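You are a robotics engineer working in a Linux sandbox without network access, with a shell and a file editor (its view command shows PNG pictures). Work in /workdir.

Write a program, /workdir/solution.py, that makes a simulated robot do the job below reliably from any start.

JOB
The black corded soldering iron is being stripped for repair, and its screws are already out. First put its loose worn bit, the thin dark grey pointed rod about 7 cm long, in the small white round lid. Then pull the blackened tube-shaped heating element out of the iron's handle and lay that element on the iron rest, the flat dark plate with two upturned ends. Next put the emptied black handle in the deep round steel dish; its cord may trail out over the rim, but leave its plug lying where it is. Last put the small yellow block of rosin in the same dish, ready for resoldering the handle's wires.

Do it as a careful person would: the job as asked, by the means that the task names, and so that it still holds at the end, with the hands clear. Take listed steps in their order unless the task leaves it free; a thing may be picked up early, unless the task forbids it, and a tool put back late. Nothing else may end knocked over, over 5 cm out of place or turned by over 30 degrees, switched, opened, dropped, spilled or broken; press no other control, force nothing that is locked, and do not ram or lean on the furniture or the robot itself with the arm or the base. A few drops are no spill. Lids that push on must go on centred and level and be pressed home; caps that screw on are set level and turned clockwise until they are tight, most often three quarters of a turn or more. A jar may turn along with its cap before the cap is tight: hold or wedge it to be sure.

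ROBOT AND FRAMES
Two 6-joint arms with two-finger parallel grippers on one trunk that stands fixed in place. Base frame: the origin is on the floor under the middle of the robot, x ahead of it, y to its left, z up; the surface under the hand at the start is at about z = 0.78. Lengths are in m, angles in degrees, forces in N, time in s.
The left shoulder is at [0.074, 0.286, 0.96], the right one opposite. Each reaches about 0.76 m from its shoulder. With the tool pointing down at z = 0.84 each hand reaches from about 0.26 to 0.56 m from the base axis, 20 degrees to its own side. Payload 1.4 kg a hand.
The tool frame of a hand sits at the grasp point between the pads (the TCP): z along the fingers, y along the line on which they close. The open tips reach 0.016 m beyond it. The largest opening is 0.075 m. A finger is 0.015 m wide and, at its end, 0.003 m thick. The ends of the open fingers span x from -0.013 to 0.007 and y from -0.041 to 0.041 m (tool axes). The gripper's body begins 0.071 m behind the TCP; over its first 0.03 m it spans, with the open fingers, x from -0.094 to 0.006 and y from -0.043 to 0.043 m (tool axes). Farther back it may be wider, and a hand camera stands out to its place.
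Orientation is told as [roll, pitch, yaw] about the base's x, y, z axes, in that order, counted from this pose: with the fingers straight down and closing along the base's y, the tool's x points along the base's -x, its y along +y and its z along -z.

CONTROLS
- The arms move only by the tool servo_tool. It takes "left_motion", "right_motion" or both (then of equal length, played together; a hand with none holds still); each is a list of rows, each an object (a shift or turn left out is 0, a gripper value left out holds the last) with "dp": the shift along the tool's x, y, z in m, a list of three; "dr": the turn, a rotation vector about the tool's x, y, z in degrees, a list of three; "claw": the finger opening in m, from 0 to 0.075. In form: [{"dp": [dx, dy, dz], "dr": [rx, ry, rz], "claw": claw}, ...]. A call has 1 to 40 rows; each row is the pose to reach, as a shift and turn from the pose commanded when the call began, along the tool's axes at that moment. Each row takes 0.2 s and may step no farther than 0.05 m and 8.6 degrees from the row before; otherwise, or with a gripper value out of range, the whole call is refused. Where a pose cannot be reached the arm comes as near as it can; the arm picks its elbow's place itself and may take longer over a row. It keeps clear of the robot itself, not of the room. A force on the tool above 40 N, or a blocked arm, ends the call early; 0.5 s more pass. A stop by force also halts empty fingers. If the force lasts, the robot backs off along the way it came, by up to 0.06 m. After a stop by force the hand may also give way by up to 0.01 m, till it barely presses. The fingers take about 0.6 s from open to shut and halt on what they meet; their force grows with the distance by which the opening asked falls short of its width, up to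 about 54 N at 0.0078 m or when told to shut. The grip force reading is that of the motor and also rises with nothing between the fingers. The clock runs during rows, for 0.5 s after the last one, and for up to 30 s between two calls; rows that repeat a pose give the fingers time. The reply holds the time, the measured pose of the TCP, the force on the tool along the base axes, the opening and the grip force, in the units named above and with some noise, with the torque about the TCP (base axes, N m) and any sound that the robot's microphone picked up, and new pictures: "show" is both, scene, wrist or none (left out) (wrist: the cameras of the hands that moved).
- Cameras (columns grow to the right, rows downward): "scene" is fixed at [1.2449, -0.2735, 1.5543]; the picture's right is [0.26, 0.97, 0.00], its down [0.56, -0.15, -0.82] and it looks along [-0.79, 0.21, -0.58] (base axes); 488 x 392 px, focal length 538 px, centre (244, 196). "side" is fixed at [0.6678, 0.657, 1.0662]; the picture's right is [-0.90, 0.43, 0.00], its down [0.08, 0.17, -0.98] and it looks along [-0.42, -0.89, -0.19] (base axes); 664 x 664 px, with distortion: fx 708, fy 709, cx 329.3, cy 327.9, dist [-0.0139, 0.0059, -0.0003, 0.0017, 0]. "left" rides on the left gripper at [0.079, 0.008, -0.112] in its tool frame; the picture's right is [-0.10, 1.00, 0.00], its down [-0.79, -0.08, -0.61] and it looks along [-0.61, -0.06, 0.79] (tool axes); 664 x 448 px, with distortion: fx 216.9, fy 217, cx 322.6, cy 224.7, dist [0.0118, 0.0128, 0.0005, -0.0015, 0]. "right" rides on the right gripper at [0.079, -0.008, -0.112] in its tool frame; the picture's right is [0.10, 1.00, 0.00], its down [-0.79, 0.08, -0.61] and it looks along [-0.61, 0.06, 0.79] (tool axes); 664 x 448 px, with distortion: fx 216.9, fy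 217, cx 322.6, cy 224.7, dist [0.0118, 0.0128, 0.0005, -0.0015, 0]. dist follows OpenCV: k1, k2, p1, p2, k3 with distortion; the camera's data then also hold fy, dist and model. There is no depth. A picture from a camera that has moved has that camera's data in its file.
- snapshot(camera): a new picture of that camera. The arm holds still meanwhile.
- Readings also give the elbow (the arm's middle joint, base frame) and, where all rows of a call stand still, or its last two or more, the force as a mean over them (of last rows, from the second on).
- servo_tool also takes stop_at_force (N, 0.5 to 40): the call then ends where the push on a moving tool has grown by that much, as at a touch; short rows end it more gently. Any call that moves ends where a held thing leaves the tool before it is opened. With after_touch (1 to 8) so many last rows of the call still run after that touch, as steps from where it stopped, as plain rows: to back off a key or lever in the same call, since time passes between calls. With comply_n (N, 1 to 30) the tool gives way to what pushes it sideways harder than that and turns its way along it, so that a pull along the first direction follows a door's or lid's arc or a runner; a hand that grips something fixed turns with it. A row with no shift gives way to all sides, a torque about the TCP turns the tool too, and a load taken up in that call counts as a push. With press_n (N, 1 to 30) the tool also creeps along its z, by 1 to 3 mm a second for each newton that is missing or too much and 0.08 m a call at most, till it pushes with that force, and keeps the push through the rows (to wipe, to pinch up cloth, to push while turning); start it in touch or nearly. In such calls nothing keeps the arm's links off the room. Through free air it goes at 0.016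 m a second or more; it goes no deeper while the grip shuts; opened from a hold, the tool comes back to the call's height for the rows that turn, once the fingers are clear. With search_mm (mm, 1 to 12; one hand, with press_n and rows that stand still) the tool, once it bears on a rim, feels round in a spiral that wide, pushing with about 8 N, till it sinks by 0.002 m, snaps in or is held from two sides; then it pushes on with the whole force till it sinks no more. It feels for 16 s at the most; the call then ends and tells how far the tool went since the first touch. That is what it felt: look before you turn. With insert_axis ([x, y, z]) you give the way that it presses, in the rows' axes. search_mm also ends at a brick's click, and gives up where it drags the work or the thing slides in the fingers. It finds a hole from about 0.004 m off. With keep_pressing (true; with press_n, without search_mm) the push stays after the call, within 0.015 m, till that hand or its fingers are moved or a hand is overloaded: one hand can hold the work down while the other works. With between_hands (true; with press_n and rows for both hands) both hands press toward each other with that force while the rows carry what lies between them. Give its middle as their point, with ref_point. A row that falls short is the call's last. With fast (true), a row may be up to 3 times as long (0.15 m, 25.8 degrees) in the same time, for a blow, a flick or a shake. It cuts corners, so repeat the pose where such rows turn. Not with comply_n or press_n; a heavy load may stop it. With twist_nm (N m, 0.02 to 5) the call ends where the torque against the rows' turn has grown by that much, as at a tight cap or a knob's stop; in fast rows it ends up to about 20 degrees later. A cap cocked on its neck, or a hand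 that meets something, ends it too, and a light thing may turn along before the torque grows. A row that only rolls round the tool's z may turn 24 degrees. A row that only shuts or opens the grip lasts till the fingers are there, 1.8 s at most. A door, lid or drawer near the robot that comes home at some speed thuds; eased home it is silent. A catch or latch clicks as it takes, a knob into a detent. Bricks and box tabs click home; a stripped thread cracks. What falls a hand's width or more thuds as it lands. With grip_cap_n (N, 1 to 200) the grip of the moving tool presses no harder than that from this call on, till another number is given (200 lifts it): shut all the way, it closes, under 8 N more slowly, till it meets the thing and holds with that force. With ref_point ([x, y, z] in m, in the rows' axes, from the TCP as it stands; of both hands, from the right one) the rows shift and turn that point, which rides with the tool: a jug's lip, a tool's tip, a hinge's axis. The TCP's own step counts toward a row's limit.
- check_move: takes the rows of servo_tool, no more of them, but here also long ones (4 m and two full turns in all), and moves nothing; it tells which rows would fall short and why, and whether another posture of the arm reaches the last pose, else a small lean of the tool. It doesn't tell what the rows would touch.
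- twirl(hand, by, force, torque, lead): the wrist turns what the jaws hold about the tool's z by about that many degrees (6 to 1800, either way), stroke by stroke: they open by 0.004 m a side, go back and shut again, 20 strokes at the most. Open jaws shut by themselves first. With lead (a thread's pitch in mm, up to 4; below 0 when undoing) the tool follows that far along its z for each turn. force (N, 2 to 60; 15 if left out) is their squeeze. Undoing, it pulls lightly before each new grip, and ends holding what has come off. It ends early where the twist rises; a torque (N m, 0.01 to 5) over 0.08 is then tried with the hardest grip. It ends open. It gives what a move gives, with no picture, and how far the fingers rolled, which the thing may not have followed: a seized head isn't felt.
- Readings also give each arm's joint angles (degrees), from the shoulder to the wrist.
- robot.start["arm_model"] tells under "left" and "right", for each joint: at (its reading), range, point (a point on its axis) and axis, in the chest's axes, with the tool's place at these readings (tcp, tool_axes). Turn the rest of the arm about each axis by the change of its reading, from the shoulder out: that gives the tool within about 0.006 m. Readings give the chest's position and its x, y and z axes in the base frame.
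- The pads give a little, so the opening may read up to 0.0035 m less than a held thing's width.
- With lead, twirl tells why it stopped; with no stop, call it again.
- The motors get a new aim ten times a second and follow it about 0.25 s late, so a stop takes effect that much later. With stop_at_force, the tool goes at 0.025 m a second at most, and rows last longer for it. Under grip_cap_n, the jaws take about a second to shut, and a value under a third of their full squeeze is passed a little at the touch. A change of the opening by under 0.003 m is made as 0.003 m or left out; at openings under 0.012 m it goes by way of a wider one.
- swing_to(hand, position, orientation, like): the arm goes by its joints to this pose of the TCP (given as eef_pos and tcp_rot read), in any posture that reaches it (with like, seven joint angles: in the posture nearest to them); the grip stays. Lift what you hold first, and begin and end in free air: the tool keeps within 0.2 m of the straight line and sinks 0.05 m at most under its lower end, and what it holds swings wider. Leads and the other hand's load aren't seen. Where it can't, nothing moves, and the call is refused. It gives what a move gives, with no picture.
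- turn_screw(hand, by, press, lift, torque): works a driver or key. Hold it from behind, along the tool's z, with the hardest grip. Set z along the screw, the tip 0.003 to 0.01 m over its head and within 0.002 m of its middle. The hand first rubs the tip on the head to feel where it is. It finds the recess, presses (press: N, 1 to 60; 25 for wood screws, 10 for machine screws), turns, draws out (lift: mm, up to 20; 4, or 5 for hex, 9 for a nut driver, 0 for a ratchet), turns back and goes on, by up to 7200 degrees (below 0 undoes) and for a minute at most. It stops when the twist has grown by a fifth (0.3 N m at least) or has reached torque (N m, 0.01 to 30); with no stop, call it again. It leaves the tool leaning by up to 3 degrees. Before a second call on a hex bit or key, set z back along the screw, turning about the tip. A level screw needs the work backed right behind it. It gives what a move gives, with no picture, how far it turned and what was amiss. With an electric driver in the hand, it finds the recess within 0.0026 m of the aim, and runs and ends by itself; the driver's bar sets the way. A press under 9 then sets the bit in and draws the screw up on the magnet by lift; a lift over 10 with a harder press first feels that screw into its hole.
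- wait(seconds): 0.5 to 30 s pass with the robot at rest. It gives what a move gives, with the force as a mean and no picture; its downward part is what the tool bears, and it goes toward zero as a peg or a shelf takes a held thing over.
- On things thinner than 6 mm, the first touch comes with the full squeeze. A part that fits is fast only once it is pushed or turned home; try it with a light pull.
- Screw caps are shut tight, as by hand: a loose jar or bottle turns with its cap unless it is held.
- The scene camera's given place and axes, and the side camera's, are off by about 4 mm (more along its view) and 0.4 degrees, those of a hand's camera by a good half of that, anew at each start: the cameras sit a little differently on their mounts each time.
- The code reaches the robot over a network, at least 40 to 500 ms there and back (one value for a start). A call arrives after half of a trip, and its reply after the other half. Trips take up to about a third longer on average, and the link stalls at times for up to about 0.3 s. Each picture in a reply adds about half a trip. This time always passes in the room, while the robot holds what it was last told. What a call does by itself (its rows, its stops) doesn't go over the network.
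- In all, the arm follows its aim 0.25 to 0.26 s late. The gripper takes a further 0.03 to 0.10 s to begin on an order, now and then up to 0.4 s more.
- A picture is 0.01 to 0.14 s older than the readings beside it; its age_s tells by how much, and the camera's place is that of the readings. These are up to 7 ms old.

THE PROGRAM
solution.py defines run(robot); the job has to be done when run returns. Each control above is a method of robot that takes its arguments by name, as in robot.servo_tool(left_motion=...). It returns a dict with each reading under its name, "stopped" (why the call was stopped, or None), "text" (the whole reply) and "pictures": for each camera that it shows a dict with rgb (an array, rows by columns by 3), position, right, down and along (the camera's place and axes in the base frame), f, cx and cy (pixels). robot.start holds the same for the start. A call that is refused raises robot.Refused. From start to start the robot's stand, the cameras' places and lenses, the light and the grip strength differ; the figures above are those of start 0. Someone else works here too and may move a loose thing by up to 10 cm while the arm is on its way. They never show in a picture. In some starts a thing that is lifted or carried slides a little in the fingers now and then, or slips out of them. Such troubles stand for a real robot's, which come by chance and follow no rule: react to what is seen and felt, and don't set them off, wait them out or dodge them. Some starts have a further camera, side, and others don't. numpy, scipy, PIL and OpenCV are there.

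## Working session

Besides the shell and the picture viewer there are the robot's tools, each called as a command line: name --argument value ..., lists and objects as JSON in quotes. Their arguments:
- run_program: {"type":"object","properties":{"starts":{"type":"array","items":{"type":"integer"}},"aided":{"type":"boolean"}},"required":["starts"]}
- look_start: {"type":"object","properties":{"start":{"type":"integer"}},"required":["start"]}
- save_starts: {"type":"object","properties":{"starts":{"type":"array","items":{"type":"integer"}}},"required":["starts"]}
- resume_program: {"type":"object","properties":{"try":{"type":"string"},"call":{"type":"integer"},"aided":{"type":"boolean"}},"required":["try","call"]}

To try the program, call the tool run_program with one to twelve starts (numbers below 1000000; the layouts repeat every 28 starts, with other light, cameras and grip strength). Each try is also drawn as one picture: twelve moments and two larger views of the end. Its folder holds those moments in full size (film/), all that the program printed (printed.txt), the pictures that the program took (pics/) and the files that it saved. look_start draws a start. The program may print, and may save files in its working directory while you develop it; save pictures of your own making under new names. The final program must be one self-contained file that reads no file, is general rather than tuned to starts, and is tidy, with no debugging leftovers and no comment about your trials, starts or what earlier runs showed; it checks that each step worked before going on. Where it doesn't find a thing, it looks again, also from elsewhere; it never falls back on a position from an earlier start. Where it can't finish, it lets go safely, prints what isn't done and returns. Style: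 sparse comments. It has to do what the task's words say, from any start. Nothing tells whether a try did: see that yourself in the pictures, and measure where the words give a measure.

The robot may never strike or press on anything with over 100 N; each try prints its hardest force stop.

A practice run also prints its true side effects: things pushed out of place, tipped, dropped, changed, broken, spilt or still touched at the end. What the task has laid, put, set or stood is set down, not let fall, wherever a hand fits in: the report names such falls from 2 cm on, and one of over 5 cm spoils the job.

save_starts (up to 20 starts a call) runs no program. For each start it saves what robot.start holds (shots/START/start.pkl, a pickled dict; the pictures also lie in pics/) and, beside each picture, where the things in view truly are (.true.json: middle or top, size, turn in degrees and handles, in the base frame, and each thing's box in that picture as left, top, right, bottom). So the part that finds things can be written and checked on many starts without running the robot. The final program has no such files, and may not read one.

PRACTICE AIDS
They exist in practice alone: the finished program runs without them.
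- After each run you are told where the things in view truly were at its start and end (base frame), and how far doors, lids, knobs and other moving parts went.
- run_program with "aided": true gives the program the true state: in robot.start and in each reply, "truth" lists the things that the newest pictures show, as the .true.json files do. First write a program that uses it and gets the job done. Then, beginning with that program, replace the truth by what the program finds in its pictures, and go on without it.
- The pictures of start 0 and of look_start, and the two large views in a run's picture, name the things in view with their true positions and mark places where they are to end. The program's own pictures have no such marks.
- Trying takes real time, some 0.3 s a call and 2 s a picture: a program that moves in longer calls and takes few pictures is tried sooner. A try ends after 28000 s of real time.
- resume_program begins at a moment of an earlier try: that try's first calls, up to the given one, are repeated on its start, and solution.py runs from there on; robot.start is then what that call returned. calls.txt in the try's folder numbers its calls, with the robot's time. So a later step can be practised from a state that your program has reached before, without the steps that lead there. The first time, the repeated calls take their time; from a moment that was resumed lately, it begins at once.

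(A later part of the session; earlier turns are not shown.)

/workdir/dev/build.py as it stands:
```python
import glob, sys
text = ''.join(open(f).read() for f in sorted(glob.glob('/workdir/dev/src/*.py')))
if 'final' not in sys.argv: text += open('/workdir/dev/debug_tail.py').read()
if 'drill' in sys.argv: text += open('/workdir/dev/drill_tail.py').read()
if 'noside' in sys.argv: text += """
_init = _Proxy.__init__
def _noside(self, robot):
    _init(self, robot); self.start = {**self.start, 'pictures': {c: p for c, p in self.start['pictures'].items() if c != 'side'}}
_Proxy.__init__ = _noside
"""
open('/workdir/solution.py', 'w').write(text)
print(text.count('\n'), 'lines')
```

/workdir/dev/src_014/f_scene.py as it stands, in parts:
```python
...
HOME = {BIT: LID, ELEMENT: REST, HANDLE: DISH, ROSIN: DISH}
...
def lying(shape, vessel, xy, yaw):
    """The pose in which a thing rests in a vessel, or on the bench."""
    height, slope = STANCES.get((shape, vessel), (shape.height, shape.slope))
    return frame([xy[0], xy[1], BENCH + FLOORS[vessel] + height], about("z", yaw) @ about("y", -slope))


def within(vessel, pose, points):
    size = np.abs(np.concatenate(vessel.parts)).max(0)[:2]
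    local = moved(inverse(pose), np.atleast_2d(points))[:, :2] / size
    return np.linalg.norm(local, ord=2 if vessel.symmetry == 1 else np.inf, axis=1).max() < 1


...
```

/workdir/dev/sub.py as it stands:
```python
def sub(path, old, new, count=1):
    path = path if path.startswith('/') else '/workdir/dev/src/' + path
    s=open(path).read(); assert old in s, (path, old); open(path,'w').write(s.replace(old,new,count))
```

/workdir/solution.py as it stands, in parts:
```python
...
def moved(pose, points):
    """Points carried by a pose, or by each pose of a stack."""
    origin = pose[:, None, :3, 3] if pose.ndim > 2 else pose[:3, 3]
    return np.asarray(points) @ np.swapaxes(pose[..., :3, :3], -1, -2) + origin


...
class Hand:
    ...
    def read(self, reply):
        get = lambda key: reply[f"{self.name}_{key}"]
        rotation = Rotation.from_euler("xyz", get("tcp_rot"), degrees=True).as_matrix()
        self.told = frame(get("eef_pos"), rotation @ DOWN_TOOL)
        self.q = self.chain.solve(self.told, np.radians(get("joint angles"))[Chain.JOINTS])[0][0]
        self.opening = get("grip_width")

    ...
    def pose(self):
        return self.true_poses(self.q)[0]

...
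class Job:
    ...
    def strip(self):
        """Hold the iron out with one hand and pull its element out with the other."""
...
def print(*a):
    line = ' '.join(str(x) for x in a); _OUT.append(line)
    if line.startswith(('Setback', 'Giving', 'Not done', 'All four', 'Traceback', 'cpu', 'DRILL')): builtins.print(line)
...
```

```bash
cd /workdir; cat dev/src/c_shapes.py dev/src/f_scene.py
```

```text
# ---------------------------------------------------------------- outlines

def turned_parts(*profiles, axis=0, corners=20):
    """Convex solids of revolution from (place on the axis, radius) pairs in millimetres."""
    angle = np.arange(corners) * 2 * np.pi / corners
    rings = lambda profile: np.concatenate(
        [np.c_[np.full(corners, at), radius * np.cos(angle), radius * np.sin(angle)] for at, radius in profile])
    return [np.roll(rings(profile), axis, 1) / 1000 for profile in profiles]


def round_wall(*profile, pieces=24):
    """Convex pieces of a vessel's wall from (height, radius) pairs in millimetres."""
    ray = lambda k, z, r: about("z", k * 360 / pieces) @ [r / 1000, 0, z / 1000]
    return [np.array([ray(k + j, *point) for j in (0, 1) for point in pair])
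            for k in range(pieces) for pair in zip(profile, profile[1:])]


@dataclasses.dataclass(eq=False)
class Shape:
    """Convex parts in a thing's own frame, and how the colour changes on stepping out of it."""

    name: str
    parts: list
    cue: tuple
    sure: float
    height: float = 0.0
    slope: float = 0.0
    symmetry: float = 360
    any_edge: float = 0.0
    weakest_side: float = 0.5
    unseen: list = ()
    walls: list = ()

    @property
    def body(self):
        return [*self.parts, *self.unseen]

    def solids(self, pose):
        return [moved(pose, part) for part in self.body]

    def contrast(self, step):
        value = step @ np.float32(self.cue) + self.any_edge * np.abs(step.mean(-1))
        return value / (np.abs(value) + 0.15)


def outline(project, solids, drawn, spacing):
    """Points on the joint silhouette of convex solids, with their outward normals in the picture."""
    hulls = []
    for solid in solids:
        pixels = project(solid)
        order = cv2.convexHull(pixels.astype(np.float32), returnPoints=False)[:, 0]
        edges = np.roll(pixels[order], -1, 0) - pixels[order]
        lengths = np.linalg.norm(edges, axis=1) + 1e-9
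        hulls.append((solid[order], pixels[order], np.c_[edges[:, 1], -edges[:, 0]] / lengths[:, None], lengths))
    points, normals = [], []
    for k, (corners, _, outward, lengths) in enumerate(hulls[:drawn]):
        ends = np.cumsum(lengths)
        along = np.arange(spacing / 2, ends[-1], spacing)
        i = np.searchsorted(ends, along)
        share = 1 - (ends[i] - along) / lengths[i]
        on_edge = corners[i] + share[:, None] * (np.roll(corners, -1, 0)[i] - corners[i])
        probe = project(on_edge) + outward[i]
        keep = np.ones(len(probe), bool)
        for j, (_, pixels, facing, _) in enumerate(hulls):
            if j != k:
                keep &= (probe @ facing.T - (pixels * facing).sum(1)).max(1) > 0
        points.append(on_edge[keep])
        normals.append(outward[i][keep])
    return np.concatenate(points), np.concatenate(normals)


class Edges:
    """A shape's outline in some views, the share of it that each shows, and the contrast across it."""

    STEP = 0.5
    SPAN = 2

    def __init__(self, shape, pose, views, freedom, relief):
        gains, tables = [np.zeros((0, len(freedom)))], []
        solids = shape.solids(pose)
        found, self.shown = [], {}
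        for view in views:
            if min(view.local(solid)[:, 2].min() for solid in solids) < 0.015:
                continue
            size = np.ptp(view.project(np.concatenate(solids)), axis=0).max()
            points, normals = outline(view.project, solids, len(shape.parts), np.clip(size / 45, 1.5, 5))
            pixels = view.project(points)
            keep = sample(view.clear_for.get(shape.name, view.clear).astype(np.float32), pixels) > 0.99
            if relief:
                keep &= ~relief.hides(points, view.pose[:3, 3])
            keep &= ((pixels > 4) & (pixels < np.array(view.clear.shape[::-1]) - 5)).all(1)
            if keep.any():
                self.shown[view] = keep.mean()
                points, normals, pixels = points[keep], normals[keep], pixels[keep]
                stepped = [points + 0.01 * (t[:3] + np.cross(t[3:], points - pose[:3, 3])) for t in freedom]
                gains.append(np.stack([((view.project(p) - pixels) * normals).sum(1) * 100 for p in stepped], 1))
                found.append((view, pixels, normals))
        self.gain = np.concatenate(gains)
        self.reach = int(np.clip(1.5 * np.abs(self.gain).max(initial=0), 3, 50) / self.STEP)
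        offsets = np.arange(-self.reach - self.SPAN, self.reach + self.SPAN + 1) * self.STEP
        for view, pixels, normals in found:
            colours = sample(view.log_colour, pixels[:, None] + offsets[:, None] * normals[:, None], np.nan)
            tables.append(np.nan_to_num(shape.contrast(colours[:, 2 * self.SPAN:] - colours[:, :-2 * self.SPAN])))
        self.table = np.concatenate(tables) if tables else np.zeros((0, 2 * self.reach + 1))

    def values(self, amounts):
        index = np.clip(amounts @ self.gain.T / self.STEP + self.reach, 1, 2 * self.reach - 1)
        nearest, rows = np.round(index).astype(int), np.arange(len(self.table))
        before, here, after = (self.table[rows, nearest + k] for k in (-1, 0, 1))
        part = index - nearest
        return here + part * (after - before) / 2 + (part ** 2 + 0.25) * (after + before - 2 * here) / 2

    def best(self):
        """The amounts of each freedom, from -1 to 1, that lay the outline on the most contrast."""
        rng = np.random.default_rng(0)
        best, spread = np.zeros(self.gain.shape[1]), 1.0
        for count in (700, 200, 120, 80, 80):
            tries = np.clip(best + spread * np.r_[[0 * best], rng.uniform(-1, 1, (count, len(best)))], -1, 1)
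            worth = self.values(tries).sum(1) - 0.2 * (tries ** 2).sum(1)
            best, spread = tries[worth.argmax()], spread * 0.42
        return best

    def support(self):
        """Mean contrast of the outline, and that of its weakest side."""
        if len(self.table) < 12:
            return 0.0, 0.0
        values = self.table[:, self.reach - 1:self.reach + 2].max(1)
        lean = self.gain[:, :2] / (np.linalg.norm(self.gain[:, :2], axis=1, keepdims=True) + 1e-9)
        sides = [np.maximum(sign * lean[:, k], 0) ** 4 for k in range(lean.shape[1]) for sign in (1, -1)]
        return values.mean(), min((values @ w / w.sum() for w in sides if w.sum() > 1.5), default=0.0)


def on_level(shift, degrees):
    """Freedom to slide and turn on a level support."""
    def freedom(pose):
        along = about("z", heading(pose))
        return ([np.r_[along[:, k] * shift, 0, 0, 0] for k in (0, 1)]
                + [np.r_[0, 0, 0, UP * np.radians(degrees)]] * (degrees > 0))
    return freedom


def in_space(shift, degrees):
    """Freedom to shift any way and to swing the long axis."""
    def freedom(pose):
        return ([np.r_[pose[:3, k] * shift, 0, 0, 0] for k in range(3)]
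                + [np.r_[0, 0, 0, pose[:3, k] * np.radians(degrees)] for k in (1, 2)] * (degrees > 0))
    return freedom


def fit(shape, pose, views, freedom, relief=None, scales=(1, 0.4, 0.15)):
    """Lay a shape's outline on the pictures; gives the pose and a score from 0 to 1."""
    for scale in scales:
        twists = np.array(freedom(pose)) * scale
        edges = Edges(shape, pose, views, twists, relief)
        if len(edges.table) < 12:
            return pose, 0.0
        pose = nudged(pose, edges.best() @ twists)
    mean, weakest = Edges(shape, pose, views, np.array(freedom(pose)) * 0.01, relief).support()
    return pose, mean + shape.weakest_side * (weakest - mean)


def shown(shape, pose, views, relief):
    return Edges(shape, pose, views, np.eye(6)[:1] * 1e-4, relief).shown


def plainness(shape, pose, views, relief):
    """From 0 to 1, the last when a hand's camera has most of the outline in view, near and from above."""
    def worth(view, share):
        sight = view.pose[:3, 3] - pose[:3, 3]
        detail = view.focal[0] * sight[2] / (sight @ sight) / 1000
        return min(share / 0.55, 1) * min(detail / 0.3, 1) * (1 if view.camera in SIDES else 0.8)
    return 1 - np.prod([1 - worth(*seen) ** 2 for seen in shown(shape, pose, views, relief).items()])


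def candidates(shape, views, height, near, radius, count):
    """Likely places and headings of a shape at a height, from the edges that the views show from above."""
    shrink = 2
    field, weight = 0, 0.15
    for view in views:
        pixels, detail = view.plan_view(height, shrink)
        image = blur(cv2.remap(view.log_colour @ np.float32(shape.cue), pixels, None, cv2.INTER_LINEAR), 0.7)
        slope = cv2.Sobel(image, -1, 1, 0, scale=0.25) * 1j + cv2.Sobel(image, -1, 0, 1, scale=0.25)
        good = cv2.erode(cv2.remap(view.clear, pixels, None, cv2.INTER_NEAREST), disc(2))
        good = good * np.clip(cv2.resize(detail, good.shape[::-1]) - 0.15, 0, 0.6)
        field, weight = field + good * slope / (np.abs(slope) + 0.15), weight + good
    field = field / weight
    width = np.ptp(np.concatenate(shape.parts)[:, 1]) / (MAP_STEP * shrink)
    field = [blur(part.astype(np.float32), np.clip(width / 14, 0.3, 1.3)) for part in (field.real, field.imag)]
    rows, columns = field[0].shape
    pad = 80
    field = [np.pad(part, pad) for part in field]
    from_above = lambda points: points[:, :2] / (MAP_STEP * shrink)
    points, normals = outline(from_above, shape.parts, len(shape.parts), 1.0)
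    stride = max(1, len(points) // 60)
    points, normals = from_above(points[::stride]), normals[::stride]
    best, best_yaw = np.full((rows, columns), -1, np.float32), np.zeros((rows, columns))
    for yaw in np.arange(0, shape.symmetry, 6):
        spin = about("z", yaw)[:2, :2]
        total = np.zeros((rows, columns), np.float32)
        for (i, j), normal in zip(np.round(points @ spin.T).astype(int) + pad, normals @ spin.T):
            for part, share in zip(field, normal):
                cv2.scaleAdd(part[i:i + rows, j:j + columns], share, total, total)
        best_yaw[total > best] = yaw
        best = np.maximum(best, total)
    peaks = np.argwhere(best == cv2.dilate(best, disc(6)))
    places = map_points(peaks * shrink + (shrink - 1) / 2)[:, :2]
    wanted = (np.abs(places - WORK_MIDDLE) < WORK_HALF).all(1) & (np.linalg.norm(places - near[:2], axis=1) < radius)
    order = [k for k in np.argsort(-best[tuple(peaks.T)]) if wanted[k]][:count]
    return [(places[k], best_yaw[tuple(peaks[k])]) for k in order]


DARK, YELLOW, WHITE, STEEL = (2.0, -1.0, 0.0), (0.5, -3.0, 2.5), (1.0, -1.0, -1.0), (2.0, -1.0, -1.0)

BIT_PARTS = turned_parts([(-36, 3.5), (26, 3.5), (36, 0.8)], corners=12)
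HANDLE_PARTS = turned_parts([(-61, 11), (-20, 12.5), (41, 12.5)], [(41, 12.5), (51.5, 17.5)],
                            [(51.5, 20.3), (62.5, 20.3)])
ELEMENT_PARTS = turned_parts([(-38.5, 18), (-37, 18)], [(-37, 6.9), (46, 6.9)])
ELEMENT_STUB = turned_parts([(-46.5, 7), (-38.5, 7)])
ELEMENT_SEAT = frame([0.1013, 0, 0])
CORD_STUB = turned_parts([(-77, 3), (-61, 4.5)], corners=8)
BALL = turned_parts([(4.2 * np.cos(a), 4.2 * np.sin(a)) for a in np.radians([5, 45, 90, 135, 175])],
                    axis=2, corners=12)[0]
ROSIN_PARTS = [(box((-0.0133, 0.0133), (-0.0153, 0.0153), (-0.0038, 0.0038))[:, None] + BALL).reshape(-1, 3)]
CORD_DROOP = [np.r_[box((-0.075,), (-0.01, 0.01), (0.003,)), box((-0.13,), (-0.045, 0.045), (-0.02, -0.01))]]
REST_HORNS = [np.r_[box((x - 0.005, x + 0.005), (0, side * 0.016), (0,)),
                    box((x - 0.005, x + 0.005), (side * 0.029, side * 0.032), (0.034,))]
              for x in (-0.058, 0.058) for side in (1, -1)]
TIP_PARTS = [np.array([[x, side * (37.8 + y), z] for x, z, thick in
                       ((5, 16, 2.5), (-5.7, 16, 2.5), (6.5, -16, 7.9), (-31.5, -16, 4)) for y in (0, thick)]) / 1000
             for side in (1, -1)]

BIT = Shape("bit", BIT_PARTS, DARK, 0.55, 0.0035)
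IRON = Shape("iron", HANDLE_PARTS + [moved(ELEMENT_SEAT, ELEMENT_PARTS[1])], DARK, 0.48, 0.016, 4, unseen=CORD_STUB)
HANDLE = Shape("handle", HANDLE_PARTS, DARK, 0.43, 0.016, 4, unseen=CORD_STUB, any_edge=0.3,
               walls=HANDLE_PARTS + CORD_STUB + CORD_DROOP)
ELEMENT = Shape("element", ELEMENT_PARTS, DARK, 0.45, 0.0135, -7.5, unseen=ELEMENT_STUB, any_edge=0.3)
ROSIN = Shape("rosin", ROSIN_PARTS, YELLOW, 0.4, 0.008, symmetry=180)
LID = Shape("lid", turned_parts([(-0.7, 43.3)], axis=2, corners=40), WHITE, 0.46, 0.01, symmetry=1, any_edge=0.3,
            walls=round_wall((-6.5, 38), (0, 42)))
DISH = Shape("dish", turned_parts([(-1, 75.4)], axis=2, corners=48), STEEL, 0.46, 0.042, symmetry=1, any_edge=0.5,
             walls=round_wall((-28, 63), (0, 73), (0, 75)))
REST = Shape("rest", [box((-0.075, 0.075), (-0.035, 0.035), (-0.002, 0))], DARK, 0.48, 0.002, symmetry=180,
             unseen=REST_HORNS, walls=REST_HORNS)
FINGERTIPS = Shape("fingertips", TIP_PARTS, (0.6, 0.4, 0.0), 0.4,
                   unseen=[box((-0.06, 0.012), (side * 0.03, side * 0.07), (-0.014, -0.06)) for side in (1, -1)])


# ---------------------------------------------------------------- where things are

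HOME = {BIT: LID, ELEMENT: REST, HANDLE: DISH, ROSIN: DISH}
FLOORS = {LID: 0.0035, REST: 0.002, DISH: 0.014, None: 0.0}
STANCES = {(HANDLE, DISH): (0.025, -5.5)}
# Dark things show only faint edges on the dark rest, and the dish mirrors the handle's ends.
GUISES = {(BIT, REST): dataclasses.replace(BIT, cue=(0, 0, 0), any_edge=1.5),
          (ELEMENT, REST): dataclasses.replace(ELEMENT, cue=(0, 0, 0), any_edge=1.5),
          (HANDLE, DISH): dataclasses.replace(HANDLE, weakest_side=0.15)}


def lying(shape, vessel, xy, yaw):
    """The pose in which a thing rests in a vessel, or on the bench."""
    height, slope = STANCES.get((shape, vessel), (shape.height, shape.slope))
    return frame([xy[0], xy[1], BENCH + FLOORS[vessel] + height], about("z", yaw) @ about("y", -slope))


def within(vessel, pose, points):
    size = np.abs(np.concatenate(vessel.parts)).max(0)[:2]
    local = moved(inverse(pose), np.atleast_2d(points))[:, :2] / size
    return np.linalg.norm(local, ord=2 if vessel.symmetry == 1 else np.inf, axis=1).max() < 1


class Scene:
    """The poses of the things that are not in a hand, kept up to date from the pictures."""

    def __init__(self):
        self.poses, self.support, self.unsure = {}, {}, set()
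        self.first_views, self.first_poses = [], np.zeros((0, 4, 4))

    def take_in(self, views):
        for shape in (DISH, LID, REST, IRON, ROSIN, BIT):
            self.search(shape, views)
        self.first_views, self.first_poses = views, np.reshape(list(self.poses.values()), (-1, 4, 4))

    def sure(self, shape):
        return shape in self.poses and shape not in self.unsure

    def relief(self, without=None, also=()):
        return Relief([moved(pose, wall_cloud(s)) for s, pose in self.poses.items() if s is not without] + list(also))

    def vessel_at(self, xy):
        return next((v for v in FLOORS if v in self.poses and within(v, self.poses[v], [*xy[:2], BENCH])), None)

    def floor_at(self, pose):
        return BENCH + FLOORS[self.vessel_at(pose[:3, 3])]

    def resting(self, shape, xy, yaw):
        return lying(shape, None if shape in FLOORS else self.vessel_at(xy), xy, yaw)

    def expect(self, shape, pose):
        """Note where a thing that has left a hand should have come to rest."""
        self.poses[shape], self.support[shape] = self.resting(shape, pose[:2, 3], heading(pose)), []
        self.unsure.add(shape)

    def at_home(self, shape):
        vessel, pose = HOME[shape], self.poses[shape]
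        low = pose[2, 3] < lying(shape, vessel, pose[:2, 3], 0)[2, 3] + 0.008
        return low and within(vessel, self.poses[vessel], moved(pose, np.concatenate(shape.parts)))

    def guise(self, shape, pose):
        return GUISES.get((shape, self.vessel_at(pose[:3, 3])), shape)

    def match(self, shape, pose, *how, **options):
        return fit(self.guise(shape, pose), pose, *how, **options)

    def mostly_there(self, shape, pose, views, relief):
        lenient = dataclasses.replace(self.guise(shape, pose), weakest_side=0)
        return fit(lenient, pose, views, on_level(0.001, 0), relief, scales=(1,))[1] > shape.sure - 0.04

    def look_alike(self, shape, pose, score):
        """Whether a find away from the job's things looked much the same in the first views."""
        if shape not in self.poses or flat_gap(self.first_poses, pose).min(initial=1) < 0.12:
            return False
        return fit(shape, pose, self.first_views, on_level(0.003, 3), scales=(1,))[1] > score - 0.15

    def best_find(self, shape, views, relief, near, radius):
        """The pose within a radius that most views bear out, and its score; poor views count for less."""
        spots = candidates(shape, views, shape.height, near, radius, 8)
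        if HOME.get(shape) is DISH and DISH in self.poses:
            height = lying(shape, DISH, near, 0)[2, 3] - BENCH
            spots += candidates(shape, views, height, self.poses[DISH][:3, 3], 0.06, 3)
        if shape in (BIT, ELEMENT) and REST in self.poses:
            rest = self.poses[REST]
            spots += [(moved(rest, [x, y, 0]), heading(rest) + yaw)
                      for x in (-0.008, 0.008) for y in (-0.014, 0, 0.014) for yaw in (0, 180)]

        def rate(xy, yaw):
            freedom = on_level(0.008, 8 * (shape.symmetry > 1))
            pose, score = self.match(shape, self.resting(shape, xy, yaw), views, freedom, relief)
            if score < 0.25 or relief.buries(moved(pose, thing_cloud(shape))) or self.look_alike(shape, pose, score):
                return pose, 0.0
            return pose, score * plainness(shape, pose, views, relief)

        def evidence(find):
            return (find[1] - shape.sure + 0.12) * np.sqrt(0.2 + sum(shown(shape, find[0], views, relief).values()))

        pose, score = max(filter(SCORE, itertools.starmap(rate, spots)), key=evidence, default=(None, 0.0))
        if score and shape.slope:
            return max((pose, score), rate(pose[:2, 3], heading(pose) + 180), key=SCORE)
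        return pose, score

    def search(self, shape, views):
        pose, score = self.best_find(shape, views, self.relief(shape), WORK_MIDDLE, 1.0)
        if score > shape.sure:
            self.note(shape, pose, views)

    def track(self, shape, views):
        """Follow a thing from its last pose; a poor view counts only where it shows it elsewhere."""
        before, relief = self.poses[shape], self.relief(shape)
        plain = plainness(shape, before, views, relief)
        if plain < 0.5:
            return
        freedom = on_level(0.006, 5 * (shape.symmetry > 1))
        pose, score = self.match(shape, before, views, freedom, relief)
        if differ(before, pose, 0.004, 4):
            pose, score = self.match(shape, pose, views, freedom, relief)
        stayed = not differ(before, pose, 0.006, 8)
        score *= 1 if stayed else plain
        if score < shape.sure:
            found, worth = self.best_find(shape, views, relief, before[:3, 3], 0.15)
            if worth > max(shape.sure, score + 0.08):
                self.note(shape, found, views)
            elif plain > 0.7 and self.mostly_there(shape, pose if stayed else before, views, relief):
                self.unsure.discard(shape)
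            elif plain > 0.7:
                self.unsure.add(shape)
        elif plain > 0.7 or not stayed:
            if not differ(before, pose, 0.003, 3):
                views = [view for view in self.support[shape] if view.located][-3:] + views
                pose, _ = self.match(shape, pose, views, freedom, relief, scales=(0.4, 0.15))
            self.note(shape, pose, views)

    def note(self, shape, pose, views):
        self.poses[shape], self.support[shape] = pose, list(views)
        self.unsure.discard(shape)

    def homes(self, shape):
        """Poses in which a thing would lie in its place, and how much each is disliked."""
        vessel = HOME[shape]
        centre = self.poses[vessel][:3, 3]
        if shape is ROSIN:
            poses = np.array([lying(shape, vessel, centre + about("z", way) @ [radius, 0, 0], way + yaw)
                              for way in range(0, 360, 6) for radius in (0.028, 0.032, 0.036, 0.04)
                              for yaw in (0, 90, 180, 270)])
            costs = self.relief(shape).cost(moved(poses, thing_cloud(shape)))
            best = np.argsort(costs)[:120]
            return poses[best], costs[best] - costs.min()
        if shape is HANDLE:
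            # The cord's spring swings the handle round unless it leaves the dish towards the robot.
            yaws = np.arange(-15, 76, 15)
            poses = [lying(shape, vessel, centre, yaw) @ frame([-0.005, -0.006, 0]) for yaw in yaws]
            return rolled(poses, ((yaws - 28) / 30) ** 2)
        yaws = np.arange(0, 360, 15) if shape is BIT else heading(self.poses[vessel]) + np.array([0, 180])
        return rolled([lying(shape, vessel, centre, yaw) for yaw in yaws], np.zeros(len(yaws)))

    def free_spots(self, shape, load):
        """Poses on the open bench between the job's things, and how much each is disliked."""
        spots = [a + share * (b - a) for a, b in itertools.combinations(self.first_poses[:, :2, 3], 2)
                 for share in (0.1, 0.3, 0.5, 0.7, 0.9)]
        poses = np.array([lying(shape, None, spot, heading(load) + yaw) for spot in spots
                          for yaw in (0, -30, 30, -60, 60) if not self.vessel_at(spot)])
        costs = 2 * self.relief().crowding(moved(poses, thing_cloud(shape))) + 8 * flat_gap(poses, load)
        best = np.argsort(costs)[:30]
        return (poses[best], costs[best]) if shape is ROSIN else rolled(poses[best], costs[best])


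def rolled(poses, costs):
    """Each pose of a round thing, also rolled about its own axis."""
    rolls = [frame(rotation=about("x", roll)) for roll in (0, -12, 12, -24, 24)]
    return np.array([pose @ roll for pose in poses for roll in rolls]), np.repeat(costs, len(rolls))
```

```bash
cd /workdir; cat dev/src/d_rig.py dev/src/e_plan.py
```

```text
# ---------------------------------------------------------------- the robot

def eased(steps):
    count = int(np.ceil(1.5 * steps + 1e-6))
    t = np.arange(1, count + 1) / count
    return t * t * (3 - 2 * t)


class Hand:
    """An arm's readings, and the error in them that its camera has shown."""

    def __init__(self, name, start):
        self.name, self.side = name, SIDES[name]
        self.chain = Chain(start["arm_model"][name], start)
        self.read(start)
        self.mount = inverse(self.told) @ View(name, start["pictures"][name]).told
        self.offset, self.stand, self.rest, self.sightings = np.zeros(6), frame(), np.zeros(6), []
        self.aim, self.aim_known = self.told.copy(), True
        self.friction, self.sag = np.radians([0.2, 0.7, 0.45, 0.45, 0.25, 0.25]), np.zeros(6)
        self.holding = self.in_hand = None
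        self.shut, self.barred = False, []

    def read(self, reply):
        get = lambda key: reply[f"{self.name}_{key}"]
        rotation = Rotation.from_euler("xyz", get("tcp_rot"), degrees=True).as_matrix()
        self.told = frame(get("eef_pos"), rotation @ DOWN_TOOL)
        self.q = self.chain.solve(self.told, np.radians(get("joint angles"))[Chain.JOINTS])[0][0]
        self.opening = get("grip_width")

    def true_poses(self, q):
        return nudged(self.stand @ self.chain.forward(q + self.offset)[0], self.rest)

    @property
    def pose(self):
        return self.true_poses(self.q)[0]

    @property
    def load(self):
        return self.pose @ self.in_hand

    @property
    def empty(self):
        return self.opening < 0.0025

    @property
    def lag(self):
        return self.chain.solve(self.aim, self.q)[0][0] - self.q

    def joints_for(self, poses, seed=None):
        """Joint readings at which the tool truly is at these poses, and the room left to the limits."""
        poses = nudged(np.reshape(poses, (-1, 4, 4)), -self.rest)
        q, met = self.chain.solve(inverse(self.stand) @ poses, seed)
        return q - self.offset, np.where(met, self.chain.margin(q - self.offset), -90)

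    def way_through(self, poses, seed):
        """Joint readings along poses, with the tool leaning outwards where the arm is too short for them."""
        poses = np.reshape(poses, (-1, 4, 4))
        across = np.cross(poses[:, :3, 3] - self.chain.points[0], UP)
        across /= np.linalg.norm(across, axis=1, keepdims=True)
        ways = []
        for lean in np.arange(0, 16, 0.5):
            q, room = self.joints_for(tilted(poses, across * np.radians(lean)), seed)
            ways.append((q, room, np.minimum(room, 6) - 0.3 * lean))
            if room.min() > 6:
                break
        q, room, worth = map(np.array, zip(*ways))
        best = worth.argmax(0), np.arange(len(poses))
        if room[best].min() < min(0, self.chain.margin(self.q)) - 3:
            raise Setback(f"the {self.name} arm cannot reach its goal")
        return q[best]

    def learn(self, view):
        """Take the readings' error from a located picture: joint offsets, the arm's stand, and what is left."""
        (told,), (by_joints,), _, _ = self.chain.forward(view.joints)
        true, weight = view.pose @ inverse(self.mount), np.array([1, 1, 1, 0.2, 0.2, 0.2])
        by_stand = np.eye(6)
        by_stand[:3, 3:] = -skew(told[:3, 3])
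        self.sightings.append((np.c_[by_joints, by_stand] * weight[:, None], twist_between(told, true) * weight))
        gains, errors = (np.concatenate(column) for column in zip(*self.sightings))
        found = np.linalg.solve(gains.T @ gains + np.diag(np.repeat([0.0011, 0.016], [9, 3])), gains.T @ errors)
        self.offset, self.stand = found[:6], frame(found[6:9], turn(found[9:]))
        self.rest = twist_between(self.stand @ self.chain.forward(view.joints + self.offset)[0][0], true)

    def aims_for(self, path, keep_load):
        """Joint commands that lead the readings along a path in spite of the joints' friction."""
        lead = self.lag - self.sag
        band = 0.6 * self.friction if keep_load else self.friction
        low, high = (np.minimum(-band, lead), np.maximum(band, lead)) if keep_load else (-band, band)
        aims = [self.q + self.lag]
        for before, q in zip(np.r_[[self.q], path], path):
            lead = np.clip(lead + 3 * (q - before), low, high)
            aims.append(q + lead + self.sag)
        return np.array(aims), lead

    def learn_friction(self, lead):
        """Set the friction and sag by how far the arm trails at the end of a free move."""
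        expected = self.chain.forward(self.q + self.sag + lead)[0][0]
        if not self.aim_known or differ(expected, self.aim, 0.018, 8):
            self.aim, self.aim_known = expected, True
        error = np.clip(self.lag - self.sag - lead, -0.012, 0.012)
        self.friction = np.clip(self.friction + 0.2 * error * lead / self.friction, 0.001, 0.04)
        self.sag += 0.3 * error

    def paced(self, q, stride):
        """Poses along a path of joint angles, cut anew into rows that ease in and out."""
        poses = self.chain.forward(q)[0]
        sizes = np.c_[np.array([apart(a, b) for a, b in zip(poses, poses[1:])]) / [stride, 5.0],
                      np.abs(np.diff(q[:, :3], axis=0)) / (2 * stride + 0.01)]
        done = np.r_[0, np.cumsum(sizes.max(1) + 1e-6)]
        return self.chain.forward(np.stack([np.interp(eased(done[-1]) * done[-1], done, joint) for joint in q.T], 1))[0]

    def cloud(self):
        """Points of the gripper and of what it holds, in the tool's frame."""
        own = hand_cloud(round(self.opening, 3))
        return np.r_[own, moved(self.in_hand, thing_cloud(self.holding))] if self.holding else own

    def solids(self, with_camera):
        """Convex pieces of the gripper and the arm where they are now."""
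        parts = [moved(self.pose, part) for part in hand_parts(self.opening) + CAMERA_PARTS * with_camera]
        _, _, (points,), (axes,) = self.chain.forward(self.q + self.offset)
        points = moved(self.stand, points)
        joints = [points[0] - 0.04 * UP, *points[1:4], points[5]]
        ball = box((-1, 1), (-1, 1), (-1, 1)) * 0.036
        parts += [np.r_[a + ball, b + ball] for a, b in zip(joints, joints[1:])]
        outward = axes[4] * np.sign(axes[4] @ (points[4] - points[5]))
        return parts + [np.r_[points[4] + 0.8 * ball, points[4] + 0.04 * outward + 0.8 * ball]]


class Rig:
    """Moves the hands by their true poses and takes located pictures."""

    def __init__(self, robot):
        self.robot = robot
        self.hands = {name: Hand(name, robot.start) for name in SIDES}
        self.fixed, self.keyframes, self.heard = {}, [], ""

    def other(self, hand):
        return next(h for h in self.hands.values() if h is not hand)

    def servo(self, paths, claw=None, show="none"):
        """Command poses, a path for each hand."""
        rows = {f"{hand.name}_motion": [
            {"dp": step[:3, 3].tolist(), "dr": np.degrees(turn_of(step[:3, :3])).tolist(),
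             **({} if claw is None else {"claw": float(claw)})} for step in inverse(hand.aim) @ path]
            for hand, path in paths.items()}
        reply = self.robot.servo_tool(**rows, show=show)
        self.heard += reply.get("heard") or ""
        for hand in self.hands.values():
            hand.read(reply)
        short = [hand for hand in paths if f"{hand.name} hand out of reach" in reply["text"]]
        for hand, path in paths.items():
            hand.aim, hand.shut = path[-1], hand.shut if claw is None else claw == 0
            if hand in short:
                hand.barred.append(hand.true_poses(hand.q + hand.lag)[0])
            if short or reply["stopped"]:
                hand.aim, hand.aim_known = hand.chain.forward(hand.q + hand.sag)[0][0], False
        for hand in self.hands.values():
            if hand.holding and hand.empty:
                raise Setback(f"the {hand.holding.name} slipped out of the {hand.name} hand")
        if reply["stopped"]:
            raise Setback(f"a move was stopped: {reply['stopped']}")
        if short:
            raise Setback(f"the {short[0].name} arm fell short of its goal")
        return reply

    def play(self, joints, stride, keep_load=False, claw=None):
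        """Run through joint readings, a path for each hand; gives the lead that each command ends with."""
        aims = {hand: hand.aims_for(q, keep_load) for hand, q in joints.items()}
        paths = {hand: hand.paced(q, stride) for hand, (q, _) in aims.items()}
        count = max(map(len, paths.values()))
        for first in range(0, count, 40):
            index = np.arange(first, min(first + 40, count))
            self.servo({hand: path[np.minimum(index, len(path) - 1)] for hand, path in paths.items()}, claw)
        return {hand: lead for hand, (_, lead) in aims.items()}

    def sweep(self, joints, stride=0.03, claw=None):
        """A move through free air."""
        for hand, lead in self.play(joints, stride, claw=claw).items():
            hand.learn_friction(lead)

    def slide(self, hand, goal, stride=0.01, keep_load=False):
        start = hand.pose
        line = [nudged(start, share * twist_between(start, goal)) for share in np.arange(1, 9) / 8]
        self.play({hand: hand.way_through(line, hand.q)}, stride, keep_load)

    def close_in(self, hand, goal, exactly=False):
        """Line up over a goal, then go straight to it; false if the hand is held up well over it."""
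        above = shifted(goal, max(hand.pose[2, 3] - goal[2, 3], 0) * UP)
        for pose in (above, goal):
            if differ(hand.pose, pose, 0.004, 4):
                self.slide(hand, pose)
        for _ in range(2):
            if hand.pose[2, 3] > goal[2, 3] + 0.009:
                return False
            if exactly and differ(hand.pose, goal, 0.0014, 1.2):
                self.slide(hand, goal, keep_load=True)
        return True

    def travel(self, hand, goal, relief, claw=None):
        """Go to a pose, rising only as far as the things on the way ask for."""
        start, shares = hand.pose, np.linspace(0, 1, 41)[:, None]
        end = hand.way_through(goal, None)
        even = hand.q + shares * (end - hand.q)
        poses = hand.true_poses(even)
        poses[:, :3, 3] = start[:3, 3] + shares * (goal[:3, 3] - start[:3, 3])
        lifts = relief.sunk(moved(poses, hand.cloud())) + 0.014
        lifts = uniform_filter1d(maximum_filter1d(np.maximum(lifts, 0) * differ(start, goal, 0.015, 6), 7), 5)
        way = hand.way_through(shifted(poses, lifts[:, None] * UP), even)
        self.sweep({hand: np.r_[way, end]}, 0.022 if hand.holding else 0.03, claw)

    def grip(self, hand, opening):
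        """Move the fingers, with the arm's command eased back to where the arm is."""
        lag = hand.sag + np.clip(hand.lag - hand.sag, -0.4 * hand.friction, 0.4 * hand.friction)
        if np.abs(hand.lag - lag).max() > 0.012:
            self.servo({hand: hand.paced(np.array([hand.q + hand.lag, hand.q + lag]), 0.015)})
        self.servo({hand: hand.chain.forward([hand.q + lag] * 3)[0]}, opening)

    def view_of(self, camera, picture):
        view = View(camera, picture)
        if camera in self.hands:
            view.pose, view.joints = self.hands[camera].pose @ self.hands[camera].mount, self.hands[camera].q
        elif camera in self.fixed:
            view.pose = self.fixed[camera].pose.copy()
        view.clear = 1 - view.cover([s for h in self.hands.values() for s in h.solids(h.name != camera)], 5)
        loaded = [hand for hand in self.hands.values() if hand.holding]
        view.clear_for = {hand.holding.name: view.clear for hand in loaded}
        view.clear = view.clear & (1 - view.cover([s for h in loaded for s in h.holding.solids(h.load)], 4))
        return view

    def wrist_views(self, hands):
        pictures = self.servo({hand: np.array([hand.aim] * 2) for hand in hands}, show="wrist")["pictures"]
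        return [self.view_of(hand.name, pictures[hand.name]) for hand in hands]

    def fixed_views(self):
        return [self.view_of(camera, self.robot.snapshot(camera=camera)["pictures"][camera]) for camera in self.fixed]

    def locate(self, view):
        """Place a hand camera's picture on the bench's grain, where enough of that shows."""
        expected = view.pose.copy()
        weights = np.diag([100.0] * 3 + [30.0] * 3)
        prior = lambda _: (weights @ twist_between(expected, view.pose), weights)
        for reach in (20, 5):
            view.rectify()
            links = link_up(view, best_partners(view, self.keyframes, 3), reach)
            adjust([view], links, prior)
        if not links or differ(expected, view.pose, 0.03, 8):
            view.pose = expected
            return view
        view.located = True
        view.rectify()
        self.hands[view.camera].learn(view)
        known = np.max([k.seen * k.detail for k in self.keyframes], 0)
        if sum(link.count for link in links) > 150 and (view.seen * view.detail > 1.6 * known + 0.1).sum() > 150:
            self.keyframes.append(view)
        return view

    def survey_prior(self, views):
        misfit, jacobian = np.zeros((len(views), 6)), np.zeros((6 * len(views),) * 2)
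        for k, view in enumerate(views):
            gain = np.eye(6)
            if view.camera in self.hands:
                hand = self.hands[view.camera]
                tool = view.pose @ inverse(hand.mount)
                error = twist_between(hand.chain.forward(view.joints)[0][0], tool)
                gain[:3, 3:] = -skew(tool[:3, 3] - view.pose[:3, 3])
                weights = np.diag([1 / 0.005] * 3 + [1 / 0.08] * 3)
            else:
                error = twist_between(view.told, view.pose)
                weights = np.eye(6) / 0.005
                weights[:3, :3] = np.diag([1 / 0.003, 1 / 0.003, 1 / 0.007]) @ view.told[:3, :3].T
            misfit[k] = weights @ error
            jacobian[6 * k:6 * k + 6, 6 * k:6 * k + 6] = weights @ gain
        return misfit.ravel(), jacobian

    def map_bench(self, views):
        """Set the cameras' mounts by the open fingertips, then locate all the views together."""
        for hand in self.hands.values():
            own = [View(hand.name, view.picture) for view in views if view.camera == hand.name]
            for view in own:
                view.pose = hand.mount
            tips, score = fit(FINGERTIPS, frame(), own, in_space(0.006, 0), scales=(1, 0.6, 0.3, 0.1))
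            if score > FINGERTIPS.sure:
                hand.mount = inverse(tips) @ hand.mount
        for reach in (55, 16, 4):
            for view in views:
                view.rectify()
            pairs = {frozenset((v, o)): (v, o) for v in views for o in best_partners(v, views, 3)}
            links = [link for a, b in pairs.values() for link in link_up(a, [b], reach)]
            adjust(views, links, self.survey_prior)
        for view in views:
            view.rectify()
            view.located = any(view in (link.a, link.b) for link in links)
            if view.camera not in self.hands:
                self.fixed[view.camera] = view
            elif view.located:
                self.hands[view.camera].learn(view)
        self.keyframes = [view for view in views if view.located]


# ---------------------------------------------------------------- room to move

STEEPEST_LEAN = 43
WRIST = frame([-0.05, 0, -0.18])


def skin(parts, spacing):
    """Evenly spread points on the faces of convex parts, their outermost corners among them."""
    points = []
    for part in parts:
        for corners in part[ConvexHull(part, qhull_options="QJ").simplices]:
            count = int(np.linalg.norm(np.ptp(corners, axis=0)) / spacing * 1.5) + 1
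            u, v = np.triu_indices(count + 1)
            points.append(np.c_[u, v - u, count - v] @ corners / count)
    points = np.concatenate(points)
    points = points[np.argsort(-np.linalg.norm(points - points.mean(0), axis=1))]
    return points[np.unique(np.round(points / spacing).astype(int), axis=0, return_index=True)[1]]


@functools.cache
def hand_cloud(opening):
    parts = hand_parts(opening)
    tips = np.concatenate([part[part[:, 2] > 0] for part in parts])
    return np.concatenate([tips, skin(parts[:2], 0.008), skin(parts[2:5] + CAMERA_PARTS[1:], 0.02)])


@functools.cache
def thing_cloud(shape):
    return skin(shape.body, 0.007)


@functools.cache
def wall_cloud(shape):
    return skin(shape.walls or shape.body, 0.0013)


class Relief:
    """Heights of what stands on the bench, grown by several margins."""

    ORIGIN, STEP, SIZE = np.array([0.0, -0.6]), 0.002, (480, 660)
    MARGINS = {1: 6.0, 3: 1.5, 6: 0.4, 10: 0.1}

    def __init__(self, clouds):
        heights = np.zeros(self.SIZE, np.float32)
        heights[:int(PLATFORM_FRONT / self.STEP) + 1] = PLATFORM_TOP
        for cloud in clouds:
            np.maximum.at(heights, self.cells(cloud), cloud[:, 2])
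        self.grown = {cells: cv2.dilate(heights, disc(cells)) for cells in (0, *self.MARGINS)}

    def cells(self, points):
        index = np.round((points[..., :2] - self.ORIGIN) / self.STEP).astype(int)
        return tuple(np.moveaxis(np.clip(index, 0, np.array(self.SIZE) - 1), -1, 0))

    def depth(self, points, margin):
        """How far each set of points lies under the grown heights."""
        return (self.grown[margin][self.cells(points)] - points[..., 2]).max(-1)

    def sunk(self, points):
        """How far each set of points has to rise to be over the bench and well clear of the things on it."""
        return np.maximum(self.depth(points, 6), BENCH - points[..., 2].min(-1))

    def buries(self, points):
        return (self.depth(points[:, None], 1) > 0).mean() > 0.5

    def hides(self, points, eye):
        ways = (eye - points) / np.linalg.norm(eye - points, axis=1, keepdims=True)
        return self.depth(points[:, None] + ways[:, None] * np.arange(0.004, 0.1, 0.003)[:, None], 0) > 0

    def cost(self, points):
        return sum(weight * np.log1p(np.maximum(self.depth(points, margin) / 0.004 + 0.15 * margin, 0))
                   for margin, weight in self.MARGINS.items())

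    def crowding(self, points):
        """The cost that the points would have down on the bench."""
        return self.cost(points * [1, 1, 0] + BENCH * UP)


def reach_cost(hand, poses):
    """Penalty for tool poses near the ends of the joints, there and a little higher, or like one not reached."""
    q, room = hand.joints_for(poses)
    higher = np.maximum(hand.joints_for(shifted(poses, 0.05 * UP), q)[1], 0)
    failed = sum(np.maximum(flat_gap(poses, pose), flat_gap(poses @ WRIST, pose @ WRIST)) < 0.05
                 for pose in hand.barred)
    return np.maximum(20 - np.minimum(room, higher), 0) ** 2 / 100 + 20 * (room < 3) + 8 * failed


def posture_cost(hand, poses, opening, relief):
    """Penalty for tool poses that are hard to reach, close to other things, or far from upright."""
    points = moved(poses, hand_cloud(round(opening, 3)))
    bulk = points[:, hand_cloud(round(opening, 3))[:, 2] < -0.03, 2].min(1)
    too_low, across = np.maximum(BENCH + 0.03 - bulk, 0), np.maximum(-hand.side * poses[:, 1, 3] - 0.14, 0)
    return reach_cost(hand, poses) + relief.cost(points) + 300 * too_low + 30 * across + 12 * poses[:, 2, 1] ** 2


def laying(shape, targets, in_hand):
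    """Tool poses that lay a held thing at the targets, tilted back where the camera would meet the bench."""
    tools = targets @ inverse(in_hand)
    excess = np.maximum(np.arcsin(-tools[:, 2, 0]) - np.radians(STEEPEST_LEAN), 0)
    tools = tilted(tools, tools[:, :3, 1] * excess[:, None])
    loads, corners = tools @ in_hand, np.concatenate(shape.parts)[::3]
    shift = targets[:, :3, 3] - loads[:, :3, 3]
    shift[:, 2] = moved(targets, corners)[..., 2].min(1) - moved(loads, corners)[..., 2].min(1)
    return shifted(tools, shift), np.degrees(excess)


def off_floor(poses, floor, opening):
    """The tool poses, raised where need be so that the fingertips stay over the floor."""
    corners = np.concatenate([TIP_CORNERS + [0, side * (opening / 2 + 0.0025), 0] for side in (1, -1)])
    lowest = moved(poses, corners)[..., 2].min(-1)
    return shifted(poses, np.maximum(floor - lowest, 0)[..., None] * UP)


class Grip:
    """Where a thing may be taken: places on its x axis, and turns about its z with the width met."""

    def __init__(self, places, widths, depth, leans, slack):
        self.places, self.widths, self.depth, self.leans, self.slack = places, widths, depth, leans, slack

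    def choices(self):
        """Tool poses in the thing's frame, their widths and how much each is disliked."""
        poses, widths, costs = [], [], []
        ways = itertools.product(enumerate(self.places), self.widths.items(), self.leans)
        for (rank, place), (yaw, width), lean in ways:
            poses.append(tool_pose([place, 0, 0], yaw, lean) @ frame([0, 0, -self.depth]))
            widths.append(width)
            costs.append(0.3 * rank + ((lean - self.leans[0]) / 25) ** 2)
        return np.array(poses), np.array(widths), np.array(costs)


GRIPS = {
    BIT: Grip([-0.003], {0: 0.007, 180: 0.007}, 0.013, [10, 18, 2, 28, 38, -8], 0.022),
    IRON: Grip([-0.012, -0.024, 0.0], {0: 0.024}, 0.004, [25, 15, 35, 5], 0.024),
    HANDLE: Grip([0.0, -0.015, 0.015], {0: 0.024, 180: 0.024}, 0.004, [25, 15, 35, 5, 45], 0.024),
    ELEMENT: Grip([0.012, 0.0], {180: 0.013, 0: 0.013}, 0.008, [25, 15, 35, 5, 45], 0.024),
    ROSIN: Grip([0.0], {0: 0.039, 90: 0.035, 180: 0.039, 270: 0.035}, 0.0125, [20, 14, 26, 5, 35, -8], 0.018),
}
```

```bash
cd /workdir; cp -r dev/src dev/src_017; cat > /tmp/edit.py <<'EOF'
exec(open('/workdir/dev/sub.py').read())
sub('f_scene.py', '''        vessel, pose = HOME[shape], self.poses[shape]
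        low = pose[2, 3] < lying(shape, vessel, pose[:2, 3], 0)[2, 3] + 0.008
        return low and within(vessel, self.poses[vessel], moved(pose, np.concatenate(shape.parts)))
''', '''        core = moved(self.poses[shape], 0.9 * np.concatenate(shape.parts))
        return within(HOME[shape], self.poses[HOME[shape]], core)
''')
EOF
cat dev/sub.py; python3 /tmp/edit.py; python3 dev/build.py final; awk 'length>120' solution.py | wc -l; python3 -m pyflakes solution.py 2>&1 | head; python3 - <<'EOF'
import ast, re, collections
src = open('/workdir/solution.py').read()
tree = ast.parse(src)
names = [n.name for n in ast.walk(tree) if isinstance(n, (ast.FunctionDef, ast.ClassDef))]
names += [t.id for n in tree.body if isinstance(n, ast.Assign) for tt in n.targets for t in ast.walk(tt) if isinstance(t, ast.Name)]
names += [n.attr for n in ast.walk(tree) if isinstance(n, ast.Attribute) and isinstance(n.ctx, ast.Store)]
for n in sorted(set(names)):
    if len(re.findall(r'\b' + n + r'\b', src)) < 2 and not n.startswith('__'): print('unused', n)
print([l for l in src.splitlines() if '#' in l])
print([l.strip() for l in src.splitlines() if 'print(' in l or 'open(' in l or 'truth' in l])
EOF
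```

```text
def sub(path, old, new, count=1):
    path = path if path.startswith('/') else '/workdir/dev/src/' + path
    s=open(path).read(); assert old in s, (path, old); open(path,'w').write(s.replace(old,new,count))
1632 lines
0
python3.13: No module named pyflakes
unused run
['# ---------------------------------------------------------------- geometry', "# ---------------------------------------------------------------- pictures and the bench's grain", '# ---------------------------------------------------------------- outlines', '# ---------------------------------------------------------------- the robot', '# ---------------------------------------------------------------- room to move', '# ---------------------------------------------------------------- where things are', "# Dark things show only faint edges on the dark rest, and the dish mirrors the handle's ends.", "            # The cord's spring swings the handle round unless it leaves the dish towards the robot.", '# ---------------------------------------------------------------- the job', '    # ---- seeing', '    # ---- planning', '    # ---- moving', '    # ---- the steps']
['print(f"Setback: {trouble}.")', 'print(f"Setback: {trouble}.")', 'print(f"Giving up: {trouble}.")', 'print(f"Not done: {\'; \'.join(undone)}." if undone else "All four steps are done.")']
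```

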